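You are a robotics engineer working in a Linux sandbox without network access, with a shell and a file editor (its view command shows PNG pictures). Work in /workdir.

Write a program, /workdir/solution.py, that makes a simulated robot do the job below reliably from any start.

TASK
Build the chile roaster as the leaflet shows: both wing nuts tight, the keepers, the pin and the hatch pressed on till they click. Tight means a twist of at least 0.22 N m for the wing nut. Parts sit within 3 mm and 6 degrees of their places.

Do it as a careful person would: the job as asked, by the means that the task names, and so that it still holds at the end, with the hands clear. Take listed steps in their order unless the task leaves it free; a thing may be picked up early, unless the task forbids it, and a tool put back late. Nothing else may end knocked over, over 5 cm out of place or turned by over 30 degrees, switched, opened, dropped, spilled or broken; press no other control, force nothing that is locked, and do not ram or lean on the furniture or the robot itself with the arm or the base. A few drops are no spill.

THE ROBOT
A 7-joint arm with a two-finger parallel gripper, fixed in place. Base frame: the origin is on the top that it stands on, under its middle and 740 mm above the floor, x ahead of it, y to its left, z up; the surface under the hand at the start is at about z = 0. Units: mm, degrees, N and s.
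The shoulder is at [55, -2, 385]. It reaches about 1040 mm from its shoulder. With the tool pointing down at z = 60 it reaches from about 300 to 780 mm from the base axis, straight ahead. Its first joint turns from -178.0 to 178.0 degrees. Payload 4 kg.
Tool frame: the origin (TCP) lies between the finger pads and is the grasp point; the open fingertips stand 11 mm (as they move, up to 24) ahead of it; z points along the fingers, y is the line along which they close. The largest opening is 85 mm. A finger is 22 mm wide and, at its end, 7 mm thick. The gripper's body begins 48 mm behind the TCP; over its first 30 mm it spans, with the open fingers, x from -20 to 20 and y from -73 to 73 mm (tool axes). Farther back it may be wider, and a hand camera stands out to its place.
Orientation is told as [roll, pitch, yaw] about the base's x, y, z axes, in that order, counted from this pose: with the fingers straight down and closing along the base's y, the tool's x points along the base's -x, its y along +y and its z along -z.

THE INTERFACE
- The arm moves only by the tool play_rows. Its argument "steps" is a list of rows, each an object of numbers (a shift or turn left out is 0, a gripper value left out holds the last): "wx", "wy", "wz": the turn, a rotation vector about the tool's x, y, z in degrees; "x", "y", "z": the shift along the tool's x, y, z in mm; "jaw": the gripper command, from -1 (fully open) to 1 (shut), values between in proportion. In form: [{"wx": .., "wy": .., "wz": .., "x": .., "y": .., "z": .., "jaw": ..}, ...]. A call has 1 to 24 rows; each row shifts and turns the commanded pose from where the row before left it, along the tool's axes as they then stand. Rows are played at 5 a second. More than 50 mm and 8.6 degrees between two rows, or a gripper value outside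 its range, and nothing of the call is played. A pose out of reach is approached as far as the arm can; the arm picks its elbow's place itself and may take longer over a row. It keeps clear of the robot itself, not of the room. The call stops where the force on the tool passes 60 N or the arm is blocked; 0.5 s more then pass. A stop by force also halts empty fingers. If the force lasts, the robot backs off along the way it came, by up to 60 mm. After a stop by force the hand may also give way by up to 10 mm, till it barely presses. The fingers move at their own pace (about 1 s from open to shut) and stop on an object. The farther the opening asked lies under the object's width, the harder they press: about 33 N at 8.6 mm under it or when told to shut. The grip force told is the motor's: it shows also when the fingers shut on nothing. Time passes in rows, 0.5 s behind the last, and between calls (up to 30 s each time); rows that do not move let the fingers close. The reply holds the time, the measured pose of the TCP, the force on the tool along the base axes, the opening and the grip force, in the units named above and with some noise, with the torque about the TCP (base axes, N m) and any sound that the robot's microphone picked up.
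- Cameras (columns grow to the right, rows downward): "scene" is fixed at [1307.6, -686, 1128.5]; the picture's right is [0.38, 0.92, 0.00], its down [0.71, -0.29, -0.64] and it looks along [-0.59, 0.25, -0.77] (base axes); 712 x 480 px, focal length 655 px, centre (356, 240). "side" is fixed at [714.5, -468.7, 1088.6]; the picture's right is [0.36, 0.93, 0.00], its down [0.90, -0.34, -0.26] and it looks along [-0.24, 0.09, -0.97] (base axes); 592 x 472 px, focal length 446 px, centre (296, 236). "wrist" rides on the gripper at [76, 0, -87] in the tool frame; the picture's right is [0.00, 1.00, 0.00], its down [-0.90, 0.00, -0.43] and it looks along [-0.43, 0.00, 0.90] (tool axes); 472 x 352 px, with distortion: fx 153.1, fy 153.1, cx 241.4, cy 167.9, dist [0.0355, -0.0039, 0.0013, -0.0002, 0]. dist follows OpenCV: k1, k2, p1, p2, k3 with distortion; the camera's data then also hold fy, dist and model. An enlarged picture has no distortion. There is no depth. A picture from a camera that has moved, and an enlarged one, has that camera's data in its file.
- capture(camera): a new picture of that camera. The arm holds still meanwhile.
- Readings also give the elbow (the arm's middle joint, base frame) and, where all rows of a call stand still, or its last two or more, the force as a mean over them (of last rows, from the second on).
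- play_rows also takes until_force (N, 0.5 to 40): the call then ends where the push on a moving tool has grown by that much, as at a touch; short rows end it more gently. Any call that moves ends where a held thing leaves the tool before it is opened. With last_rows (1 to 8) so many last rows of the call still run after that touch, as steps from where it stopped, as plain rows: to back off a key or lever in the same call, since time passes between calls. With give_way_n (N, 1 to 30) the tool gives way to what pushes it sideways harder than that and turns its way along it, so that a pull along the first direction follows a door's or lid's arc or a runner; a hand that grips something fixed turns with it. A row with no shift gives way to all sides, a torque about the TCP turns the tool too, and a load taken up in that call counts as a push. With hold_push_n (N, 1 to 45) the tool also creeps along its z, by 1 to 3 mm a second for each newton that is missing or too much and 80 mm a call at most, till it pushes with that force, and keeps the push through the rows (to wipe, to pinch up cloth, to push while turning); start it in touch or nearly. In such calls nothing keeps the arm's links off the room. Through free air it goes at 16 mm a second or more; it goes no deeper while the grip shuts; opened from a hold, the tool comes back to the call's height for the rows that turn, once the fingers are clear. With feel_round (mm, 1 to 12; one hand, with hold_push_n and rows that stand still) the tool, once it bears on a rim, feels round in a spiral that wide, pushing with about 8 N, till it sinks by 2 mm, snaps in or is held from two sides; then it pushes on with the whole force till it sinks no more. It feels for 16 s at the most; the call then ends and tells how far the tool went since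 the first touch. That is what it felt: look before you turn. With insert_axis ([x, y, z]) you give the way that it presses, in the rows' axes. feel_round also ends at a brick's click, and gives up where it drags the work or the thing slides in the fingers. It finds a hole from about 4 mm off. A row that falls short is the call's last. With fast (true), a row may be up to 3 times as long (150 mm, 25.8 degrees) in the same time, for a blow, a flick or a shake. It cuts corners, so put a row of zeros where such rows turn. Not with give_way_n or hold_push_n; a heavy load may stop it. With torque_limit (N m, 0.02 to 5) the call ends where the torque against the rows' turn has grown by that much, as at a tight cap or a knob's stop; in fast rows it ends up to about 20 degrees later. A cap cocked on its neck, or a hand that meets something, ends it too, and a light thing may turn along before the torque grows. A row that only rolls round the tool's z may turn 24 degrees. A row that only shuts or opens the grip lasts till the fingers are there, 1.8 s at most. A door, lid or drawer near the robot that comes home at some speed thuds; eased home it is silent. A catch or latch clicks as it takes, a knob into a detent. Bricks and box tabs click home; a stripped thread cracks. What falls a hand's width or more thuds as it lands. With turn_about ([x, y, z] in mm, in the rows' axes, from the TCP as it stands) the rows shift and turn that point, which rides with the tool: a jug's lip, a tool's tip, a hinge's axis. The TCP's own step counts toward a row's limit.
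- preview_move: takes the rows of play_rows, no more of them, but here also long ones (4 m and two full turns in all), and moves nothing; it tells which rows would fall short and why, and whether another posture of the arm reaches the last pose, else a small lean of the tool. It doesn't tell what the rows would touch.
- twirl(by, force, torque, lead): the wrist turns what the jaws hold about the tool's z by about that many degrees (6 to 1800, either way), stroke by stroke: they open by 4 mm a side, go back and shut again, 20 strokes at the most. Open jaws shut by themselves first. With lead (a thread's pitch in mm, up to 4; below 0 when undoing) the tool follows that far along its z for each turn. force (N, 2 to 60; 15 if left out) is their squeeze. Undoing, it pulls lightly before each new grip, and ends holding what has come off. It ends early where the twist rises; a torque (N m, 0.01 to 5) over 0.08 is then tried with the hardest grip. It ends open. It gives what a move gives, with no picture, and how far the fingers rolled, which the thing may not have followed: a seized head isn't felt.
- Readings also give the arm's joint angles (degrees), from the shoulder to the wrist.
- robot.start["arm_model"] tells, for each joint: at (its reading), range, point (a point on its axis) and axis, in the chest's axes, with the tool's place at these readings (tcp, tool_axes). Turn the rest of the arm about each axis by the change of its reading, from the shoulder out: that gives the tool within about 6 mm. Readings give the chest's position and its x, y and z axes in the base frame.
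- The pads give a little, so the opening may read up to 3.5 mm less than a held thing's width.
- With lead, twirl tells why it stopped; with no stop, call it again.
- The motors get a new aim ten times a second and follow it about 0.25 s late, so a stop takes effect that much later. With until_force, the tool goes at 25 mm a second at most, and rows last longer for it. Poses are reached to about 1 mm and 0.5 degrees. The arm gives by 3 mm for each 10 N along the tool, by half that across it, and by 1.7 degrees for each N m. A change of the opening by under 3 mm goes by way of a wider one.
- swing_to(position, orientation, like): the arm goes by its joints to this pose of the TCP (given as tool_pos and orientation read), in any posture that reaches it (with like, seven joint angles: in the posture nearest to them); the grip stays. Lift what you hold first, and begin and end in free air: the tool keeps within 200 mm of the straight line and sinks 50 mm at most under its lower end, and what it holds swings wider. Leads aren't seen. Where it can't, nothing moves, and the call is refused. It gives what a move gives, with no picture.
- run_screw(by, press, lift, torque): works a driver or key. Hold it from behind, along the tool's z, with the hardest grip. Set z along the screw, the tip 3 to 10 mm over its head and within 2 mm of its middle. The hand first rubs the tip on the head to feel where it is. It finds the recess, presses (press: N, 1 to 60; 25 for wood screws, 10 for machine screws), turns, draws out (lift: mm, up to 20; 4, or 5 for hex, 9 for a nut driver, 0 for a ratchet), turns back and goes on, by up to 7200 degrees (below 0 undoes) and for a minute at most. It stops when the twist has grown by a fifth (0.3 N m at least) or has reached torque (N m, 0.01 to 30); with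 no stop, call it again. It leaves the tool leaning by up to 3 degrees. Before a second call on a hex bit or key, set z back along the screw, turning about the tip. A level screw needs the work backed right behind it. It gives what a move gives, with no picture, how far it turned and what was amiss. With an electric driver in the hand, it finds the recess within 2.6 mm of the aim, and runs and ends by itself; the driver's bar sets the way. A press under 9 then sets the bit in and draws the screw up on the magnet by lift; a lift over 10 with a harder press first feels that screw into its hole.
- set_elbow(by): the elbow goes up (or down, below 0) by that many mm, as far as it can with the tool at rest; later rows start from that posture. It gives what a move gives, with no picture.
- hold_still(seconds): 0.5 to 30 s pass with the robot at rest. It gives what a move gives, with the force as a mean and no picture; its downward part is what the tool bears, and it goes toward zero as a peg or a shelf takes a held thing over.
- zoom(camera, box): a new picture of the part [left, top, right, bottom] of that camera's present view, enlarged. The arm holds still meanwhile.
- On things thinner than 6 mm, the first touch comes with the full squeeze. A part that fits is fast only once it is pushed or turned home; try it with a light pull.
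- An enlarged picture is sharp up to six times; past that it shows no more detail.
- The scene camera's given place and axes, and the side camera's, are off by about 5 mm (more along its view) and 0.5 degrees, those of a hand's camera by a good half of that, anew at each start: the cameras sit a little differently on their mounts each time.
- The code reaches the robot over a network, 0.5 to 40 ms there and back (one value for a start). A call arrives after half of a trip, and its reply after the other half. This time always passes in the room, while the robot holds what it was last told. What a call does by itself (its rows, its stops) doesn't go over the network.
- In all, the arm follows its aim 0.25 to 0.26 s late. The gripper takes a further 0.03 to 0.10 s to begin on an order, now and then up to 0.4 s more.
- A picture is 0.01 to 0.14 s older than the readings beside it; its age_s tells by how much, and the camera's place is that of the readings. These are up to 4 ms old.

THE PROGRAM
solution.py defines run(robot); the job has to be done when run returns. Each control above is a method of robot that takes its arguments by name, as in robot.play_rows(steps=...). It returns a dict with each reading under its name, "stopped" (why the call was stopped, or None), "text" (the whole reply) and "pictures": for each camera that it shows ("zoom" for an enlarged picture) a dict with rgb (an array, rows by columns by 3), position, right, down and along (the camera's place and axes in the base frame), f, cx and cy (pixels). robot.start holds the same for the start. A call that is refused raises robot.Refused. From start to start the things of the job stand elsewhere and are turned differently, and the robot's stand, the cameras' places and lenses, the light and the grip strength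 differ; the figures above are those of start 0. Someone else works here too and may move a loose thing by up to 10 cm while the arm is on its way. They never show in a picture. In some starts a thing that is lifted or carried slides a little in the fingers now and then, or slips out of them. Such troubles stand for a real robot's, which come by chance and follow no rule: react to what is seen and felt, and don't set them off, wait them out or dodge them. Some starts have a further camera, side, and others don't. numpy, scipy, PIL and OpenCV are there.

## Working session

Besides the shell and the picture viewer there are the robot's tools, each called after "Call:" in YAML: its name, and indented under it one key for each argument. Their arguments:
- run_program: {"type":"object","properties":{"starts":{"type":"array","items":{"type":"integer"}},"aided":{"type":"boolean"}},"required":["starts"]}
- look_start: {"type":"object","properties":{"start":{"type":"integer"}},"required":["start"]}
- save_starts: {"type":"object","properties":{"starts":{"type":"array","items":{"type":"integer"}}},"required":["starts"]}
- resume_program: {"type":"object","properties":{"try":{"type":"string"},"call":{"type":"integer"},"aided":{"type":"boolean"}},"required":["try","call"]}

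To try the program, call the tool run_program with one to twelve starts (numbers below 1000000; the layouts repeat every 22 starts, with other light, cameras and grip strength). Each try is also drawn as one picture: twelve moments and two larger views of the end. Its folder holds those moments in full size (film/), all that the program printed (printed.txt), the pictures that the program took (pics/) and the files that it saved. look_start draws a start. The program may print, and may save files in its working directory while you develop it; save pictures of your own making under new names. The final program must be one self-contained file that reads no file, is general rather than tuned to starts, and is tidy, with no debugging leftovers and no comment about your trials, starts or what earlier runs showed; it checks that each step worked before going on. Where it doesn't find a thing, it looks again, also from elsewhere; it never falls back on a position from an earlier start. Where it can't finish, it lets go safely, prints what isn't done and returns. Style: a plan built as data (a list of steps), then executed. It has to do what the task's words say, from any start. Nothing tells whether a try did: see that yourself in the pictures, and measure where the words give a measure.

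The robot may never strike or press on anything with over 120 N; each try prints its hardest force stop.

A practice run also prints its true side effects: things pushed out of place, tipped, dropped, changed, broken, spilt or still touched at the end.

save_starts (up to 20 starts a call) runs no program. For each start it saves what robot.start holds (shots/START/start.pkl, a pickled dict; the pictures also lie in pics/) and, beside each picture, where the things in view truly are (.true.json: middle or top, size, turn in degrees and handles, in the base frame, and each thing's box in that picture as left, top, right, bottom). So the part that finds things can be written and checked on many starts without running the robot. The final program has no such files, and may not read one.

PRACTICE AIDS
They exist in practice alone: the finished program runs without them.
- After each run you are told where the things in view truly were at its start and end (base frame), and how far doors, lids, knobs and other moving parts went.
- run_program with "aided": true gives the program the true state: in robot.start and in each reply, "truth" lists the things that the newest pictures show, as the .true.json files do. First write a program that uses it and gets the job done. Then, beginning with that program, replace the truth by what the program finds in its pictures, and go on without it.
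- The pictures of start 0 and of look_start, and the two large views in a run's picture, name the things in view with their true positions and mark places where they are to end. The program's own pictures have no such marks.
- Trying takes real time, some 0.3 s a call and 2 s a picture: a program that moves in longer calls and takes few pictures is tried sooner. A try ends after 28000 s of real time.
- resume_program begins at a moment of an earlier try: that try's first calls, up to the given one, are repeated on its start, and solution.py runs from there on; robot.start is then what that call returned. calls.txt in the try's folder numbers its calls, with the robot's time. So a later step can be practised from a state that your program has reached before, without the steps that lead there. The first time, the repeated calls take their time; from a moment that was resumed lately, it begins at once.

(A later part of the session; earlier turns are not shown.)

```bash
cd /workdir && cat src/h_skills.py
```

```text
# ----------------------------------------------------------------------------
# Fetching a part and fitting it, and setting things right after a setback.
# ----------------------------------------------------------------------------

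GIVE = 0.7           # the arm gives by up to so many mm for each N
HOME = 3.5           # a part that stops this near to its place is taken to be in


class Fitter:
    """parts holds what is fitted so far, by name. The part in hand comes from source and is bound for goal."""

    def __init__(self, robot):
        self.cell = Cell(robot)
        self.arm, self.eyes = self.cell.arm, Eyes(self.cell)
        self.survey, self.parts = Survey(self.eyes), {}
        self.grip = self.source = self.goal = None

    def carry_on(self):
        """Notes where the held thing is now, and checks that it is still held."""
        thing = self.cell.held
        thing.pose = self.arm.pose @ self.cell.in_hand
        if self.arm.is_empty or "left the tool" in (self.arm.stopped or ""):
            raise Setback(f"the {thing.kind} slipped out")

    def present_grip(self):
        return replace(self.grip, pose=inverse(self.cell.in_hand))

    def pick(self, thing):
        cell, arm, grip = self.cell, self.arm, self.grip
        arm.open(grip.width + grip.spare)
        cell.travel(thing.pose @ grip.pose @ shift(0, 0, -STAND_OFF))
        self.eyes.confirm(thing)
        tool = thing.pose @ grip.pose
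        arm.move(tool @ shift(0, 0, 10 - STAND_OFF))
        arm.line(tool, 5, rest=1, until_force=6)
        if apart(arm.pose, tool)[0] < 4:
            arm.shut()
        note("gripped", arm.width, grip.width, (inverse(tool) @ arm.pose)[:3, 3], arm.force)
        if abs(arm.width - grip.width) > 3.5:
            arm.open(grip.width + grip.spare)
            arm.move(tool @ shift(0, 0, -STAND_OFF), 15)
            cell.things.remove(thing)
            raise Setback(f"the fingers missed the {thing.kind}")
        cell.held, cell.in_hand = thing, shift((inverse(arm.pose) @ tool)[:3, 3] * (1, 0, 1)) @ inverse(grip.pose)
        arm.move(shift(-self.source.way * (self.source.stroke + 15)) @ arm.aim, 10, rest=2)

    def stops(self, thing):
        """Stations on the table where the thing may be put down to be gripped anew."""
        table = self.cell.one("stand")
        return [Station(table, shift(*spot, 0) @ turn(Z, yaw) @ rest, stroke=10, cost=cost)
                for cost, spot in self.cell.free_spots(thing) for rest in FIRM_RESTS[thing.kind] for yaw in range(0, 360, 45)]

    def route(self, thing, goals):
        """The cost of taking this thing to a goal, the station it starts from, the first grip and where that leads."""
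        source = Station(self.cell.one("stand"), thing.pose)
        if apart(thing.pose, goals[0].pose)[0] < goals[0].stroke:
            source.along, source.stroke = goals[0].way, goals[0].stroke
        cost, grip, station = find_route(self.cell, thing, source, self.stops(thing), goals)
        return cost, source, grip, station

    def fetch(self, kind, goals):
        """Takes the handiest loose part of this kind, with a grip that suits one of the goals."""
        loose = [thing for thing in self.cell.every(kind) if not thing.host]
        if not loose:
            raise Setback(f"no {kind} is found")
        loose = [thing for thing in loose if apart(thing.pose, goals[0].pose)[0] < 60] or loose
        for _ in range(4):
            routes = []
            for thing in loose:
                with contextlib.suppress(Setback):
                    routes.append((*self.route(thing, goals), thing))
            if not routes:
                break
            cost, self.source, self.grip, self.goal, thing = min(routes, key=lambda route: route[0])
            note("route", kind, cost, "lean", angle_between((thing.pose @ self.grip.pose)[:3, 2], -Z), angle_between((self.goal.pose @ self.grip.pose)[:3, 2], -Z), self.grip.width, self.grip.spare, self.goal in goals)
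            self.pick(thing)
            if self.goal in goals:
                return thing
            self.put_down(self.goal)
            loose = [thing]
        raise Setback(f"no grip leads the {kind} to its place")

    def tool_for(self, station, short):
        return shift(-station.way * short) @ station.pose @ inverse(self.cell.in_hand)

    def offset(self, station):
        """How far the held thing is short of the station, and beside the way there."""
        self.carry_on()
        miss = self.cell.held.pose[:3, 3] - station.pose[:3, 3]
        return -miss @ station.way, miss - station.way * (miss @ station.way)

    def bring(self, station):
        """Takes the held thing to just short of where it goes in, by what the cameras see of both."""
        cell, arm = self.cell, self.arm
        cell.travel(self.tool_for(station, station.stroke + 14))
        self.carry_on()
        self.eyes.sight()
        if awkwardness(cell, cell.held, station, self.present_grip(), -0.5) is None:
            raise Setback(f"the {cell.held.kind} has slid too far in the fingers")
        arm.move(self.tool_for(station, station.stroke + 7), 5, rest=1)
        for _ in range(2):
            arm.move(shift(station.way * 2 - 0.7 * self.offset(station)[1]) @ arm.aim, 5, rest=1)
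        note("over", self.offset(station))

    def push(self, station, force, past):
        """Moves the held thing in until it meets this force or is this far past its place; returns how far short it is."""
        arm = self.arm
        arm.line(shift(station.way * (self.offset(station)[0] + past)) @ arm.aim, 2.5, until_force=force)
        note("pushed", force, self.offset(station), arm.force, arm.width, arm.stopped and arm.stopped[18:50], arm.sounds)
        return self.offset(station)[0]

    def let_go(self, lead):
        """Opens the fingers with the tool's aim this far ahead of the tool, and draws back."""
        cell, arm = self.cell, self.arm
        arm.move(placed(arm.aim, arm.pose[:3, 3] + lead), rest=1)
        self.carry_on()
        arm.open(self.grip.width + self.grip.spare)
        cell.held = None
        arm.move(arm.pose @ shift(0, 0, -STAND_OFF), 15, rest=2)

    def put_down(self, station):
        thing = self.cell.held
        self.cell.travel(self.tool_for(station, station.stroke + 20))
        self.push(station, 2.5, 8)
        self.let_go(0 * Z)
        thing.pose = placed(station.pose, (*thing.pose[:2, 3], station.pose[2, 3]))
        self.eyes.confirm(thing)

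    def has_clicked(self):
        heard = [word for word in self.arm.sounds if word in ("snap", "click", "pop")]
        return bool(heard) and heard[-1] != "pop"

    def press_home(self, station, click):
        """Presses the held part in, feeling for its place if need be; returns whether it is in."""
        arm = self.arm
        short = self.push(station, 4, 5)
        if short > HOME and not self.has_clicked():
            arm.press(station.way, 9, feel_round=3)
            short = self.offset(station)[0]
            note("felt", self.offset(station), arm.force, arm.stopped, arm.sounds)
        for force in (10, 16, 26):
            if click and not self.has_clicked() and short < HOME + 3:
                self.push(station, force, 2 + force * GIVE)
        return self.has_clicked() if click else short < HOME

    def slide_home(self, station):
        """Slides the held part, which meets no stop, to its place; returns whether it is there."""
        self.push(station, 3, 0)
        for _ in range(2):
            if abs(self.offset(station)[0]) < 8:
                self.arm.line(shift(station.way * self.offset(station)[0]) @ self.arm.aim, 2.5, rest=2, until_force=3)
        note("slid", self.offset(station))
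        return abs(self.offset(station)[0]) < 2

    def draw_back(self, station):
        self.arm.move(shift(-station.way * (station.stroke + 14 - self.offset(station)[0])) @ self.arm.aim, 5)

    def insert(self, station, step):
        for _ in range(3):
            self.bring(station)
            self.arm.sounds = []
            if self.slide_home(station) if step.slides else self.press_home(station, step.click):
                return
            self.draw_back(station)
        raise Setback(f"the {step.kind} doesn't go in")

    def mount(self, step):
        host = self.parts[step.host]
        if host.kind == "drum":
            self.eyes.examine(host)
        thing = self.fetch(step.kind, [Station(host, step.place @ turn(Z, angle), step.along, step.stroke) for angle in step.twins])
        station = self.goal
        self.insert(station, step)
        self.let_go(station.way * 1.8 * step.click)
        self.eyes.inspect(thing, station)
        off, tilt = norm(thing.middle - apply(station.pose, thing.shape.middle)), angle_between(thing.pose[:3, 2], station.pose[:3, 2])
        note("sits", off, tilt, self.arm.sounds)
        if off > HOME or tilt > 7 or step.click and not self.has_clicked():
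            raise Setback(f"the {step.kind} doesn't sit right")
        thing.pose, thing.host, self.parts[step.name] = station.pose, host, thing

    def set_aside(self):
        """Puts the held thing down in a firm rest if its grip allows that, else back where it was."""
        cell, grip = self.cell, self.present_grip()
        leans = [(angle_between((station.pose @ grip.pose)[:3, 2], -Z), station) for station in self.stops(cell.held)]
        for lean, station in sorted(leans, key=lambda option: option[1].cost + (option[0] / 32) ** 2):
            if lean < 66 and awkwardness(cell, cell.held, station, grip) is not None:
                return self.put_down(station)
        self.put_down(self.source)

    def rise(self):
        """Takes the hand straight up, as far as it can, clear of all that stands on the table."""
        arm = self.arm
        for rise in np.arange(ALL_CLEAR + 70 - lowest(self.cell.moving(arm.pose)), 5, -25):
            if self.cell.can_reach(shift(0, 0, rise) @ arm.pose):
                return arm.line(shift(0, 0, rise) @ arm.pose, 5, until_force=15)

    def empty_hand(self):
        """Puts down what the hand holds, or notes where it has dropped, and takes the hand clear."""
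        cell, thing, goal = self.cell, self.cell.held, self.goal
        if thing:
            self.arm.shut()
            beyond = apart(self.arm.pose @ cell.in_hand, goal.pose)[0] - goal.stroke
            if not self.arm.is_empty:
                if beyond < 5:
                    self.draw_back(goal)
                self.set_aside()
            else:
                cell.held = None
                if beyond < 30:
                    with contextlib.suppress(Setback):
                        self.eyes.inspect(thing, goal)
                else:
                    cell.things.remove(thing)
        self.rise()

    def recover(self):
        place = self.arm.pose[:3, 3]
        if self.grip:
            self.grip.cost += 1
        self.empty_hand()
        self.survey.recheck(place)
```

```bash
cd /workdir && cat src/i_nut.py src/j_plan.py
```

```text
# ----------------------------------------------------------------------------
# Wing nuts. The upright leaves no room to twirl the hand, so the nut goes down
# by short strokes, each with the hold that suits the way its wings stand.
# ----------------------------------------------------------------------------

PITCH, THREAD = 1.0, 6.0
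SEAT = shift(0, 0, FOOT_TOP - PLATE_TOP)     # of a nut on its upright
SNUG, FIRM, TIGHT = 0.13, 0.27, 0.31         # N m
HUB_LAG = 23.0               # the wings trail a hold on the hub by this angle
LIFT = 21.0


@dataclass(eq=False)
class Hold:
    """pose: the tool in the nut's frame. gain: how far the nut turns beyond the hand. bears: the twist that it can give."""
    pose: np.ndarray
    opening: float
    cost: float
    gain: float
    bears: float
    press: float = 0.0

    def at(self, angle):
        """The tool over the seat. The weak hold on one wing leans out as it nears the upright."""
        lean = 0 if self.bears > SNUG else np.clip(abs(angle) - 52, 0, 42)
        return turn(Z, angle) @ turn_about((14, 0, 17.5), Y, lean) @ self.pose


def make_holds():
    """Holds on one wing, pressing on both wings, on hub and wing, and across the wings so that shutting turns the nut."""
    holds = []
    for side in (0, 180):
        def tips(lag, out, up, lean, width):
            return turn(Z, -lag) @ shift(out, 0, up) @ turn(Y, lean) @ turn(Z, side) @ DOWN @ shift(0, 0, -tip_reach(width))

        holds.append(Hold(tips(0, 19.8, 11, 0, 3), 13, 0, 0, SNUG))
        holds.append(Hold(tips(0, 10, 12.9, 0, 3), 13, 8, -16, TIGHT, press=10))
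        for lean, out, up in ((0, 8, 3), (8, 8, 3.7), (15, 8, 4.8), (22, 7, 6), (30, 5, 7.4)):
            holds.append(Hold(tips(15, out, up, lean, 14), 24, lean / 3, -10, TIGHT if lean > 10 else FIRM))
        for lean, (lag, opening) in itertools.product((0, 8, 15, 22), ((86, 43), (77, 43), (66, 42), (54, 39), (40, 33))):
            gain = (lag - HUB_LAG) * (lag < 80)
            holds.append(Hold(tips(lag, 0, 4.5 + lean / 10, lean, 14), opening, lean / 2 + max(0, lag - 66), gain, FIRM))
    return holds


HOLDS = make_holds()


class NutJob:
    """Runs down and tightens one nut. failures counts the strokes of each hold that left it short of tight."""

    def __init__(self, fitter, nut):
        self.cell, self.arm, self.eyes, self.nut = fitter.cell, fitter.arm, fitter.eyes, nut
        self.roll_at, self.failures = functools.cache(self.roll_at), collections.Counter()

    @property
    def seat(self):
        return self.nut.host.pose @ SEAT

    def height(self, pose):
        return np.clip((inverse(self.seat) @ pose)[2, 3], 0, THREAD + 1)

    def angle(self, pose):
        """How far this pose is turned about the stud."""
        pose = inverse(self.seat) @ pose
        return np.degrees(np.arctan2(-pose[0, 1], pose[1, 1]))

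    def look(self):
        """Finds the build and the way the wings stand; returns whether the nut was seen."""
        eyes, nut, bodies = self.eyes, self.nut, []
        views = [eyes.zoom("wrist", apply(self.seat, box((-30, 22), (-36, 36), (0, 25))), 0)]
        eyes.refit_build(views)
        for extra in range(0, 180, 15):
            bodies.append(Body(nut.shape, nut.pose @ turn(Z, extra), (0.1, 0.1, 10, 0.25, 0.25, 1)))
            fit(bodies[-1:], views, self.cell.scenery(nut), reach=3)
            if bodies[-1].support > 0.85:
                break
        body = max(bodies, key=lambda body: body.support)
        trace("nut", [body], views, [nut.pose])
        if body.support > 0.6:
            nut.pose = self.seat @ shift(0, 0, self.height(blend(nut.pose, body.pose, 0.25))) @ turn(Z, self.angle(body.pose))
        return body.support > 0.6

    def find_nut(self):
        self.eyes.come_to_see(self.nut)
        if not self.look() and not any(self.eyes.go_and_see(self.nut, distance) and self.look() for distance in (190, 260)):
            self.cell.things.remove(self.nut)
            raise Setback("the nut isn't seen on its stud")

    def roll_at(self, hold, angle):
        """The hand's roll with this hold on the nut at this angle; None if there is no room."""
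        tool = self.seat @ hold.at(angle)
        opened = hand_at(hold.opening)
        if self.cell.can_reach(tool) and self.cell.can_reach(shift(0, 0, LIFT + THREAD) @ tool):
            if self.cell.room([(opened, tool), (opened, shift(0, 0, LIFT) @ tool)], 1.5, [self.nut]) >= 1.5:
                return roll(posture(tool))
        return None

    def best_stroke(self, snug):
        """The hold that turns the nut farthest, or a snug one hardest, with the angles where its stroke starts and ends."""
        options = []
        for hold, start in itertools.product(HOLDS, wrap(self.angle(self.nut.pose) + np.array([0, 180]))):
            end = first = 4 * int(np.ceil(start / 4 - 0.35))
            if (hold.bears == SNUG if snug else hold.press) or self.roll_at(hold, first) is None:
                continue
            while self.roll_at(hold, end - 4) is not None and abs(self.roll_at(hold, end - 4) - self.roll_at(hold, end)) < 60:
                end -= 4
            if start - end > 5:
                worth = start - end + hold.gain
                if snug:
                    worth = min(start - end + min(0, hold.gain), 35) + 18 * (hold.bears == TIGHT) - 12 * self.failures[hold]
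                detour = abs(self.roll_at(hold, first) - roll(self.arm.joints)) / (40 if snug else 12)
                options.append((worth - hold.cost - detour, hold, start, end))
        if not options:
            raise Setback("there is no room to turn the nut")
        return max(options, key=lambda option: option[0])[1:]

    def twist(self):
        return (self.arm.torque + cross(self.arm.pose[:3, 3] - self.seat[:3, 3], self.arm.force) / 1000)[2]

    def wrench(self, hold, path, angle, end):
        """Turns a snug nut on in small steps while the hold lasts; returns the angle reached and the twist there."""
        arm, twists = self.arm, [SNUG] * 3
        while (hold.press or arm.width > 11) and angle - 3 >= end and np.mean(twists[-3:]) < TIGHT:
            angle -= 3
            arm.follow([path(angle)], rest=2)
            twists.append(self.twist())
            note("  ", angle, twists[-1], arm.width, arm.force)
        for _ in range(4):
            arm.follow([arm.aim])
            twists.append(self.twist())
        return angle, np.mean(twists[-5:])

    def stroke(self, hold, start, end):
        """Turns the nut until it is tight or the stroke ends; returns the twist that it took, if it is snug."""
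        arm, nut = self.arm, self.nut
        level = self.seat @ shift(0, 0, self.height(nut.pose))

        def path(angle, up=-hold.press):
            return shift(0, 0, up) @ level @ hold.at(angle)

        def arc(first, last, stride, *up):
            return thinned([path(angle, *up) for angle in np.linspace(first, last, 90)], stride)

        if abs(arm.width - hold.opening) > 3:
            arm.open(hold.opening)
        self.cell.travel(path(start, LIFT), rest=1)
        angle, twist = start, 0.0
        if arm.line(path(start, 0), 5, until_force=6):
            widths = [*np.arange(hold.opening - 5, 6, -5), 0, 0]
            shutting = [path(start - 0.2 * i, 0) for i in range(1, len(widths) + 1)]
            pressing = [path(start - 0.2 * len(widths), -depth) for depth in np.arange(2, hold.press + 1, 2)]
            arm.follow(shutting + pressing + arc(start - 0.2 * len(widths), end, 8.2), widths=widths, torque_limit=SNUG)
            angle = start + wrap(self.angle(arm.pose) - self.angle(path(start)))
            note("stroke", HOLDS.index(hold), start, end, "to", angle, "w", arm.width, arm.force, "q3", arm.joints[2], arm.stopped and arm.stopped[:50])
            if "torque" in (arm.stopped or ""):
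                angle, twist = self.wrench(hold, path, angle, end) if hold.bears > SNUG else (angle, SNUG)
                note("twist", twist)
            turned = start - angle + hold.gain * np.clip((36 - arm.width) / 21, 0, 1) ** 0.5
            nut.pose = level @ shift(0, 0, -turned / 360 * PITCH) @ turn(Z, start - turned)
            self.total += turned
            if hold.press:
                arm.line(path(angle + 6, 0), 3)
            arm.open(min(hold.opening, arm.width + 10))
        else:
            note("landed", arm.force)
        square = start - ((self.angle(path(start)) + 90) % 180 - 90)
        back = np.clip(square if hold.bears > SNUG else 0, angle, start)
        arm.follow([path(angle, LIFT / 2), path(angle, LIFT), path(angle, LIFT), *arc(angle, back, 16, LIFT)], fast=True)
        return twist

    def run(self):
        snug, seen, self.total = False, False, 0
        for _ in range(70):
            if snug or not seen:
                self.find_nut()
                note("nut at", self.angle(self.nut.pose), self.height(self.nut.pose), "total", self.total)
            hold, start, end = self.best_stroke(snug)
            twist = self.stroke(hold, start, end)
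            if twist >= FIRM:
                return
            self.failures[hold] += snug
            snug, seen = twist > 0.6 * SNUG, hold.bears == SNUG
        raise Setback("the nut doesn't get tight")


# ----------------------------------------------------------------------------
# The plan, in the leaflet's order. Left and right are as the leaflet shows them.
# ----------------------------------------------------------------------------


@dataclass(eq=False)
class TakeStock:
    name: str

    def do(self, fitter):
        fitter.survey.begin()
        fitter.parts[self.name] = fitter.cell.one("base")


@dataclass(eq=False)
class Fit:
    """Puts a part at its place in the host's frame, going in by stroke. twins: turns about its z that fit alike."""
    name: str
    kind: str
    host: str
    place: np.ndarray
    stroke: float
    twins: tuple = (0,)
    along: np.ndarray = field(default_factory=lambda: -Z)
    click: bool = False
    slides: bool = False

    def do(self, fitter):
        fitter.mount(self)


@dataclass(eq=False)
class Tighten:
    name: str
    nut: str

    def do(self, fitter):
        nut = fitter.parts.pop(self.nut)
        try:
            NutJob(fitter, nut).run()
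        finally:
            if nut in fitter.cell.things:
                fitter.parts[self.nut] = nut
        fitter.parts[self.name] = nut


ON_FOOT = SEAT @ shift(0, 0, THREAD) @ turn(Z, 10)
ON_FORK = shift(FORK_X - STUD_X, 0, KEEPER_Z - PLATE_TOP)
PLAN = [
    TakeStock("base"),
    Fit("left upright", "upright", "base", turn(Z, 180) @ shift(STUD_X, 0, PLATE_TOP), 18),
    Fit("right upright", "upright", "base", shift(STUD_X, 0, PLATE_TOP), 18),
    Fit("left wing nut", "nut", "left upright", ON_FOOT, 8, (0, 180)),
    Tighten("tightening the left wing nut", "left wing nut"),
    Fit("right wing nut", "nut", "right upright", ON_FOOT, 8, (0, 180)),
    Tighten("tightening the right wing nut", "right wing nut"),
    Fit("flame spreader", "spreader", "base", shift(0, 0, PLATE_TOP), 12, (0, 180)),
    Fit("drum", "drum", "base", shift(0, 0, AXLE_Z), 25),
    Fit("left keeper", "keeper", "left upright", ON_FORK, 12, (0, 180), click=True),
    Fit("right keeper", "keeper", "right upright", ON_FORK, 12, (0, 180), click=True),
    Fit("crank", "crank", "drum", shift(HUB_X, 0, 0), 35, along=-X, slides=True),
    Fit("linch pin", "pin", "drum", shift(HOLE_X, 0, -9.9), 15, range(0, 360, 30), click=True),
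    Fit("hatch", "hatch", "drum", shift(0, 0, 38.9), 8, (0, 180), click=True),
]


def run(robot):
    fitter, setbacks, troubled = begin(robot), collections.Counter(), False
    while todo := [step for step in PLAN if step.name not in fitter.parts]:
        step = todo[0]
        if setbacks[step.name] >= 8 or sum(setbacks.values()) >= 30:
            break
        try:
            if troubled and fitter.parts:
                fitter.recover()
            save(fitter, step.name)
            step.do(fitter)
            troubled = False
        except (Setback, robot.Refused) as trouble:
            print(f"{step.name}: {trouble}")
            note("SETBACK", step.name, trouble)
            setbacks[step.name] += 1
            troubled = True
    with contextlib.suppress(Setback, robot.Refused):
        if fitter.parts:
            fitter.empty_hand()
    print("Not done: " + ", ".join(step.name for step in todo) if todo else "The roaster is built.")
```

```bash
cd /workdir && cat src/c_vision.py src/g_eyes.py
```

```text
# ----------------------------------------------------------------------------
# Fitting shapes to pictures by their edges.
# ----------------------------------------------------------------------------


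@dataclass(eq=False)
class Camera:
    """How far a camera's given pose may be off, the weight of its pictures, and its correction in its own axes."""
    doubt: tuple
    trust: float = 1.0
    fix: np.ndarray = field(default_factory=lambda: np.eye(4))


class View:
    """One undistorted picture, with the things that may hide others in it."""

    def __init__(self, picture, camera, blockers=()):
        self.rgb = np.ascontiguousarray(picture["rgb"], np.uint8)
        self.given = shift(picture["position"])
        axes = np.array([picture[key] for key in ("right", "down", "along")]).T
        self.given[:3, :3] = Rotation.from_matrix(axes).as_matrix()
        self.f, self.centre = picture["f"], np.array([picture["cx"], picture["cy"]]) - 0.5
        self.size = np.array(self.rgb.shape[1::-1])
        self.camera, self.blockers = camera, list(blockers)

    @property
    def pose(self):
        return self.given @ self.camera.fix

    def project(self, points):
        """Pixels and depths of points."""
        P = apply(inverse(self.pose), points)
        depth = np.maximum(P[..., 2], 1.0)
        return P[..., :2] / depth[..., None] * self.f + self.centre, depth

    def lift(self, pixels, height):
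        """The points at this height that the pixels show."""
        pose = self.pose
        xy = (np.asarray(pixels, float) - self.centre) / self.f
        ray = xy @ pose[:3, :2].T + pose[:3, 2]
        return pose[:3, 3] + ray * ((height - pose[2, 3]) / np.minimum(ray[..., 2:], -0.05))

    def contains(self, pixels, margin=3):
        return ((pixels >= margin) & (pixels < self.size - margin)).all(-1)

    def unblocked(self, points, others=()):
        """Which points nothing hides; others are further (shape, pose) pairs."""
        eye, free = self.pose[:3, 3], np.ones(len(points), bool)
        ray = unit(points - eye)
        for shape, pose in [*self.blockers, *others]:
            near = free & (norm(cross(ray, apply(pose, shape.middle) - eye)) < shape.radius)
            if near.any():
                back = inverse(pose)
                free[near] = ~shape.hides(apply(back, points[near]), apply(back, eye))
        return free

    def outline(self, shape, pose, others=(), most=450):
        """The shape's visible edge samples: points and directions in its own frame."""
        P, D = shape.edges[:2]
        i, rim = shape.facing(apply(inverse(pose), self.pose[:3, 3]))
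        i = i[self.contains(self.project(apply(pose, P[i]))[0])]
        i = evenly(i, min(most, len(i)))
        i = i[self.unblocked(apply(pose, P[i]), [(shape, pose), *others])]
        return P[i], D[i], rim[i]

    def normals(self, points, directions):
        """Pixels and depths of edge samples, with their unit normals in the picture."""
        pixels, depth = self.project(points)
        along = unit(self.project(points + 0.1 * directions)[0] - pixels)
        return pixels, depth, np.c_[-along[:, 1], along[:, 0]]

    def steps(self, pixels, normals, reach, keep=5):
        """Offsets and strengths of the clearest changes of colour along each normal."""
        stride = max(1.0, reach / 24)
        offsets = np.arange(-int(reach / stride) - 2, int(reach / stride) + 3) * stride
        low, high = np.maximum([pixels.min(0) - reach - 8, pixels.max(0) + reach + 8], 0).astype(int)
        image = np.sqrt(self.rgb[low[1]:high[1], low[0]:high[0]].astype(np.float32) + 12)
        image, line = cv2.GaussianBlur(image, (0, 0), 0.6 * stride), 0
        for side in (-2.0, -1.0, 0.0, 1.0, 2.0):
            start = pixels - low + side * np.c_[normals[:, 1], -normals[:, 0]]
            grid = (start[:, None] + offsets[:, None] * normals[:, None]).astype(np.float32)
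            line = line + cv2.remap(image, grid, None, cv2.INTER_LINEAR, borderMode=cv2.BORDER_REPLICATE) / 5
        slope = norm(line[:, 2:] - line[:, :-2])
        before, here, after = slope[:, :-2], slope[:, 1:-1], slope[:, 2:]
        strength = np.where((here > before) & (here >= after), here - 0.7 * np.median(slope, 1)[:, None], 0)
        place = offsets[2:-2] + stride * (after - before) / np.maximum(4 * here - 2 * before - 2 * after, 1e-6)
        best = np.argsort(-strength, 1)[:, :keep]
        return np.take_along_axis(place, best, 1), np.maximum(np.take_along_axis(strength, best, 1), 0)


@dataclass(eq=False)
class Body:
    """A shape at a pose. doubt: how far it may be off, as turns and shifts in the given axes.

    riders are further (shape, pose in the body's frame) pairs that go along with it.
    """
    shape: Shape
    pose: np.ndarray
    doubt: tuple = (0.01, 0.01, 10, 10, 10, 0.01)
    axes: np.ndarray = field(default_factory=lambda: np.eye(3))
    riders: tuple = ()
    support: float = 0.0
    samples: int = 0

    @property
    def parts(self):
        return [(self.shape, self.pose), *((shape, self.pose @ pose) for shape, pose in self.riders)]


def match(view, body, others, reach):
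    """Pairs the body's visible edge samples with candidate edges in the picture."""
    parts, lines = body.parts, []
    for i, (shape, pose) in enumerate(parts):
        P, D, rim = view.outline(shape, pose, [*others, *parts[:i], *parts[i + 1:]])
        lines.append((apply(pose, P), D @ pose[:3, :3].T, rim))
    points, directions, rim = (np.concatenate(column) for column in zip(*lines))
    if len(points) < 6:
        return None
    P, (pixels, depth, normals) = apply(inverse(body.pose), points), view.normals(points, directions)
    offsets, strength = view.steps(pixels, normals, max(4.0, reach * view.f / depth.mean()))
    trust = strength ** 2 / (strength ** 2 + 0.35 ** 2) * (0.4 + 0.6 * strength / (strength.max(1)[:, None] + 1e-6))
    return P, normals, np.sum(pixels * normals, 1)[:, None] + offsets, trust * np.where(rim, 1, 0.6)[:, None]


def residuals(view, body, matched, spread):
    """Each sample's miss of its edge in mm, its weight, and how the miss grows as the point moves."""
    P, normals, targets, trust = matched
    points, pose = apply(body.pose, P), view.pose
    pixels, depth = view.project(points)
    scale = depth / view.f
    misses = (np.sum(pixels * normals, 1)[:, None] - targets) * scale[:, None]
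    width = np.hypot(spread, 0.7 * scale)
    odds = trust * np.exp(-0.5 * (misses / width[:, None]) ** 2)
    total = odds.sum(1)
    miss = (odds * misses).sum(1) / (total + 1e-9)
    weight = total / (total + 0.25) / width ** 2
    slant = np.sum((pixels - view.centre) * normals, 1) / view.f
    return points, miss, weight, np.c_[normals, -slant] @ pose[:3, :3].T, width


def fit(bodies, views, others=(), cameras=(), reach=6.0):
    """Moves the bodies, and corrects the cameras, until the edges lie on those in the views."""
    unknowns = [*bodies, *cameras]
    prior = 1 / np.concatenate([np.array(u.doubt, float) for u in unknowns]) ** 2
    moved = np.zeros(len(prior))
    stages = [r for r in (reach, reach / 2, reach / 4) if r > 1.6] + [1.2, 0.8]
    for stage in stages:
        pairs = [(view, b, match(view, body, [p for o in bodies if o is not body for p in o.parts] + list(others), stage))
                 for view in views for b, body in enumerate(bodies)]
        pairs = [pair for pair in pairs if pair[2] is not None]
        for spread in np.array([0.55, 0.5, 0.42, 0.35, 0.3, 0.25]) * stage:
            H, g = np.diag(prior), prior * moved
            for view, b, matched in pairs:
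                body = bodies[b]
                points, miss, weight, grow, _ = residuals(view, body, matched, spread)
                J = np.zeros((len(miss), len(prior)))
                lever = np.radians(cross(points - apply(body.pose, body.shape.middle), grow))
                J[:, 6 * b:6 * b + 6] = np.c_[lever @ body.axes, grow @ body.axes]
                for c, camera in enumerate(cameras, len(bodies)):
                    if camera is view.camera:
                        pose = view.pose
                        lever = np.radians(cross(points - pose[:3, 3], grow))
                        J[:, 6 * c:6 * c + 6] = -np.c_[lever @ pose[:3, :3], grow @ pose[:3, :3]]
                weight = weight * min(1, 40 / len(miss)) ** 0.5 * min(1, stage / 8) * view.camera.trust
                H, g = H + J.T @ (J * weight[:, None]), g + J.T @ (miss * weight)
            step = -np.linalg.solve(H, g)
            moved += step
            for body, (w, v) in zip(bodies, step.reshape(-1, 2, 3)):
                middle = apply(body.pose, body.shape.middle)
                body.pose = shift(body.axes @ v) @ turn_about(middle, body.axes @ w) @ body.pose
            for camera, (w, v) in zip(cameras, step.reshape(-1, 2, 3)[len(bodies):]):
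                camera.fix = camera.fix @ shift(v) @ turn(w)
    for b, body in enumerate(bodies):
        hits = [residuals(view, body, matched, 0.35) for view, k, matched in pairs if k == b]
        hits = np.concatenate([weight * width ** 2 for _, _, weight, _, width in hits] or [np.zeros(0)])
        body.samples, body.support = len(hits), float(np.mean(hits > 0.35)) if len(hits) else 0.0


# ----------------------------------------------------------------------------
# Looking: enlarged pictures of things, and their poses from these.
# ----------------------------------------------------------------------------

IN_FINGERS = (3, 8, 3, 1.2, 0.6, 3)
DRUM_PLAY = (10, 0.1, 0.2, 1.0, 0.5, 0.2)
LOCALLY = (0.01, 0.01, 0.01, 1.5, 1.5, 1.5)     # how far a corrected fixed camera may be off in one enlarged picture
SEEN = 0.5           # the share of a thing's edges that must lie on edges in the pictures


def stitch(tiles, f):
    """One picture of focal length f from a square of overlapping enlarged ones, evened out in brightness."""
    low = np.array([[-np.array([t["cx"], t["cy"]]) * f / t["f"] for t in row] for row in tiles])
    high = low + [[np.array(t["rgb"].shape[1::-1]) * f / t["f"] for t in row] for row in tiles]
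    corner = np.array([low[:, 0, 0].max(), low[0, :, 1].max()])
    width, height = (np.array([high[:, -1, 0].min(), high[-1, :, 1].min()]) - corner).astype(int)
    canvas = np.zeros((height, width, 3), np.float16)
    for tile, start, end in zip(itertools.chain(*tiles), (low - corner).reshape(-1, 2), (high - corner).reshape(-1, 2)):
        (left, top), (right, bottom), ratio = np.maximum(start, 0).astype(int), end.astype(int), f / tile["f"]
        window = canvas[top:bottom, left:right]
        to = np.c_[ratio * np.eye(2), start - (left, top) + (ratio - 1) / 2]
        part = cv2.warpAffine(np.float32(tile["rgb"]) + 1, to, window.shape[1::-1], borderMode=cv2.BORDER_REPLICATE)
        shared = (window[..., 1] > 0) & (np.abs(part[..., 1] - 130) < 85)
        window[:] = part * (np.median(window[shared] / part[shared], 0) if shared.sum() > 50 else 1)
    canvas *= np.mean([tile["rgb"].mean() for tile in itertools.chain(*tiles)]) / canvas.mean(dtype=float)
    return {**tiles[0][0], "rgb": np.minimum(canvas, 255), "f": f, "cx": -corner[0], "cy": -corner[1]}


class Eyes:
    def __init__(self, cell):
        self.cell, self.arm = cell, cell.arm
        pictures = cell.robot.start["pictures"]
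        self.fixed = [name for name in pictures if name != "wrist"]
        self.cameras = {name: Camera((0.6, 0.6, 0.6, 5, 5, 10), 0.35) for name in self.fixed}
        self.cameras["wrist"] = Camera((0.3, 0.3, 0.3, 3, 3, 4))
        self.whole = {name: View(pictures[name], self.cameras[name]) for name in pictures}
        self.mount = inverse(self.arm.pose) @ self.whole["wrist"].given

    def prospect(self, name, tool=None):
        """The whole view that a camera would have, with what of the robot stands in it."""
        view, tool = self.whole[name], self.arm.pose if tool is None else tool
        view.blockers = [(hand_at(self.arm.width, name != "wrist"), tool)]
        if name == "wrist":
            view.given = tool @ self.mount
        else:
            view.blockers += self.arm.links()
        return view

    def enlarged(self, name, corner, size):
        area = np.r_[corner, corner + size].round().astype(int).tolist()
        return self.cell.robot.zoom(camera=name, box=area)["pictures"]["zoom"]

    def zoom(self, name, points, margin=8.0):
        """An enlarged picture that holds these points and a margin of so many mm."""
        whole = self.prospect(name)
        pixels, depth = whole.project(points)
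        low, high = np.clip([pixels.min(0), pixels.max(0)], 0, whole.size)
        size = whole.size * np.clip(((high - low + 2 * margin * whole.f / np.median(depth)) / whole.size).max(), 1 / 6, 1)
        corner = np.clip((low + high - size) / 2, 0, whole.size - size)
        camera = self.cameras[name] if name == "wrist" else replace(self.cameras[name], doubt=LOCALLY)
        return View(self.enlarged(name, corner, size), camera, whole.blockers)

    def panorama(self, name):
        """A fixed camera's whole view, or the hand's view over its fingers, enlarged tile by tile."""
        whole = self.prospect(name)
        across, down = ((0.165, 0.485), (0, 0.325)) if name == "wrist" else ((0, 0.325, 0.65),) * 2
        tiles = [[self.enlarged(name, whole.size * (u, v), 0.35 * whole.size) for u in across] for v in down]
        return View(stitch(tiles, whole.f / 0.35), self.cameras[name], whole.blockers)

    def share_seen(self, name, thing, tool=None):
        """How much of the thing's outline the camera has in plain sight."""
        view = self.prospect(name, tool)
        points = apply(thing.pose, thing.shape.cloud[::4])
        return np.mean(view.contains(view.project(points)[0]) & view.unblocked(points, self.cell.scenery(thing)))

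    def close_ups(self, thing, margin, points=None):
        """Pictures of the thing, or of these points on it, from each fixed camera that sees it and last from the hand."""
        names = [name for name in self.fixed if self.share_seen(name, thing) > 0.25]
        return [self.zoom(name, thing.corners if points is None else points, margin) for name in [*names, "wrist"]]

    def go_and_see(self, thing, distance, floor=40, spins=range(-150, 151, 30)):
        """Goes to the handiest pose over this floor from which the hand's camera sees the thing; returns whether it did."""
        cell, options = self.cell, []
        aside = cross(unit((thing.middle - SHOULDER) * (1, 1, 0)), Z)
        for tilt, spin in itertools.product((0, 20, 40, 55, -20), spins):
            tool = turn(aside, tilt) @ frame(aside, -Z) @ turn(Z, spin)
            tool = placed(tool, thing.middle - apply(tool, apply(self.mount, (0, -0.2 * distance, distance))))
            q = posture(tool)
            if q is not None:
                steep = angle_between(apply(tool, self.mount[:3, 3]) - thing.middle, Z)
                options.append((np.abs(q - self.arm.joints).max() / 60 + (steep / 25) ** 2, tool))
        for _, tool in sorted(options, key=lambda option: option[0]):
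            shapes, margin = cell.moving(tool), 25 if floor < 100 else 50
            if lowest(shapes) > floor and cell.room(shapes, margin) >= margin and cell.can_reach(tool):
                if self.share_seen("wrist", thing, tool) > 0.5:
                    cell.travel(tool)
                    return True
        return False

    def come_to_see(self, thing):
        """Moves the hand, by a little if that will do, to where its camera sees the thing from near."""
        cell, here = self.cell, self.arm.pose
        over = thing.corners[:, 2].max() - lowest(cell.moving(here))
        options = []
        for x, y, z in itertools.product((0, -35, 35, -70), (0, -30, 30), (14, 45)):
            move = (over + z) * Z + (here[:3, :2] @ (x, y)) * (1, 1, 0)
            if norm(here[:2, 3] + move[:2] - thing.middle[:2]) < 110:
                options.append((norm(move) / 400 - self.share_seen("wrist", thing, shift(move) @ here), shift(move) @ here))
        for cost, tool in sorted(options, key=lambda option: option[0]):
            if cost < -0.45 and cell.can_reach(tool) and cell.room(cell.moving(tool), 4) >= 4 and cell.line_is_free(here, tool):
                return self.arm.move(tool, rest=2)
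        if not any(self.go_and_see(thing, distance) for distance in (180, 230, 300)):
            raise Setback(f"there is no place from which to see the {thing.kind}")

    def refit(self, thing, views, doubt=ON_TABLE, axes=np.eye(3), reach=8.0, pose=None):
        body = Body(thing.shape, thing.pose if pose is None else pose, doubt, axes)
        fit([body], views, self.cell.scenery(thing), reach=reach)
        trace(thing.kind, [body], views, [thing.pose])
        return body

    def refit_build(self, views, *but):
        """Finds the base again by all that is fast on it; returns whether it was seen."""
        cell, base = self.cell, self.cell.one("base")
        fast = [thing for thing in cell.things if thing.host and thing.kind in ("upright", "spreader", "keeper") and thing not in but]
        body = Body(base.shape, base.pose, (0.01, 0.01, 0.6, 3, 3, 0.01), riders=[(t.shape, inverse(base.pose) @ t.pose) for t in fast])
        fit([body], views, cell.scenery(base, *fast), [view.camera for view in views if view.camera.doubt is LOCALLY], 6)
        trace("build", [body], views, [base.pose])
        if body.support > 0.45:
            cell.move(base, body.pose)
        return body.support > 0.45

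    def best_fit(self, thing, views, guesses, doubt, axes=np.eye(3)):
        """The best fit from these poses, of which the first is the likeliest."""
        bodies = []
        for guess in guesses:
            bodies.append(self.refit(thing, views, doubt, axes, 6, guess))
            if bodies[-1].support > 0.7:
                break
        return max(bodies, key=lambda body: body.support + 0.04 * (body is bodies[0]))

    def confirm(self, thing):
        """Finds a loose thing again from where the hand is, or gives it up as lost."""
        views = [self.zoom("wrist", thing.corners, 12)] if thing.lies_flat else self.close_ups(thing, 12)
        body = self.refit(thing, views, ON_TABLE if thing.lies_flat else (2, 2, 6, 3, 3, 1))
        thing.pose = body.pose
        if body.support < SEEN:
            self.cell.things.remove(thing)
            raise Setback(f"the {thing.kind} isn't where it was")

    def examine(self, drum):
        """Finds how the drum lies in its forks."""
        self.come_to_see(drum)
        views = self.close_ups(drum, 15)
        self.refit_build(views)
        body = self.refit(drum, views, DRUM_PLAY, drum.pose[:3, :3], 6)
        if body.support < SEEN:
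            raise Setback("the drum isn't seen in its forks")
        self.cell.move(drum, body.pose)

    def inspect(self, thing, station):
        """Finds a part that was let go at or over its station, or gives it up as lost."""
        thing.pose = station.pose
        self.come_to_see(thing)
        views = self.close_ups(thing, 25)
        self.refit_build(views)
        guesses = [shift(-share * station.stroke * station.way) @ station.pose @ turn(station.along, angle)
                   for angle in (0, 25, -25, 55, -55, 90) for share in (0, 0.4, 0.8)]
        body = self.best_fit(thing, views, guesses, (4, 4, 6, 1.5, 1.5, 2))
        thing.pose = body.pose
        if body.support < 0.45:
            self.cell.things.remove(thing)
            raise Setback(f"the {thing.kind} isn't seen at its place")

    def sight(self):
        """Finds the thing in the fingers, and what it goes on, in the same pictures."""
        cell, thing, tool = self.cell, self.cell.held, self.arm.pose
        views = self.close_ups(thing, 25)
        if not self.refit_build(views):
            raise Setback("the base isn't where it was")
        guesses = [shift(0, 0, -slide) @ tool @ turn(Y, swing) @ cell.in_hand for slide in (0, 7) for swing in (0, -15, 15)]
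        body = self.best_fit(thing, views, guesses, IN_FINGERS, tool[:3, :3])
        if body.support < 0.4:
            raise Setback(f"the {thing.kind} isn't seen in the fingers")
        thing.pose, cell.in_hand = body.pose, inverse(tool) @ body.pose
```

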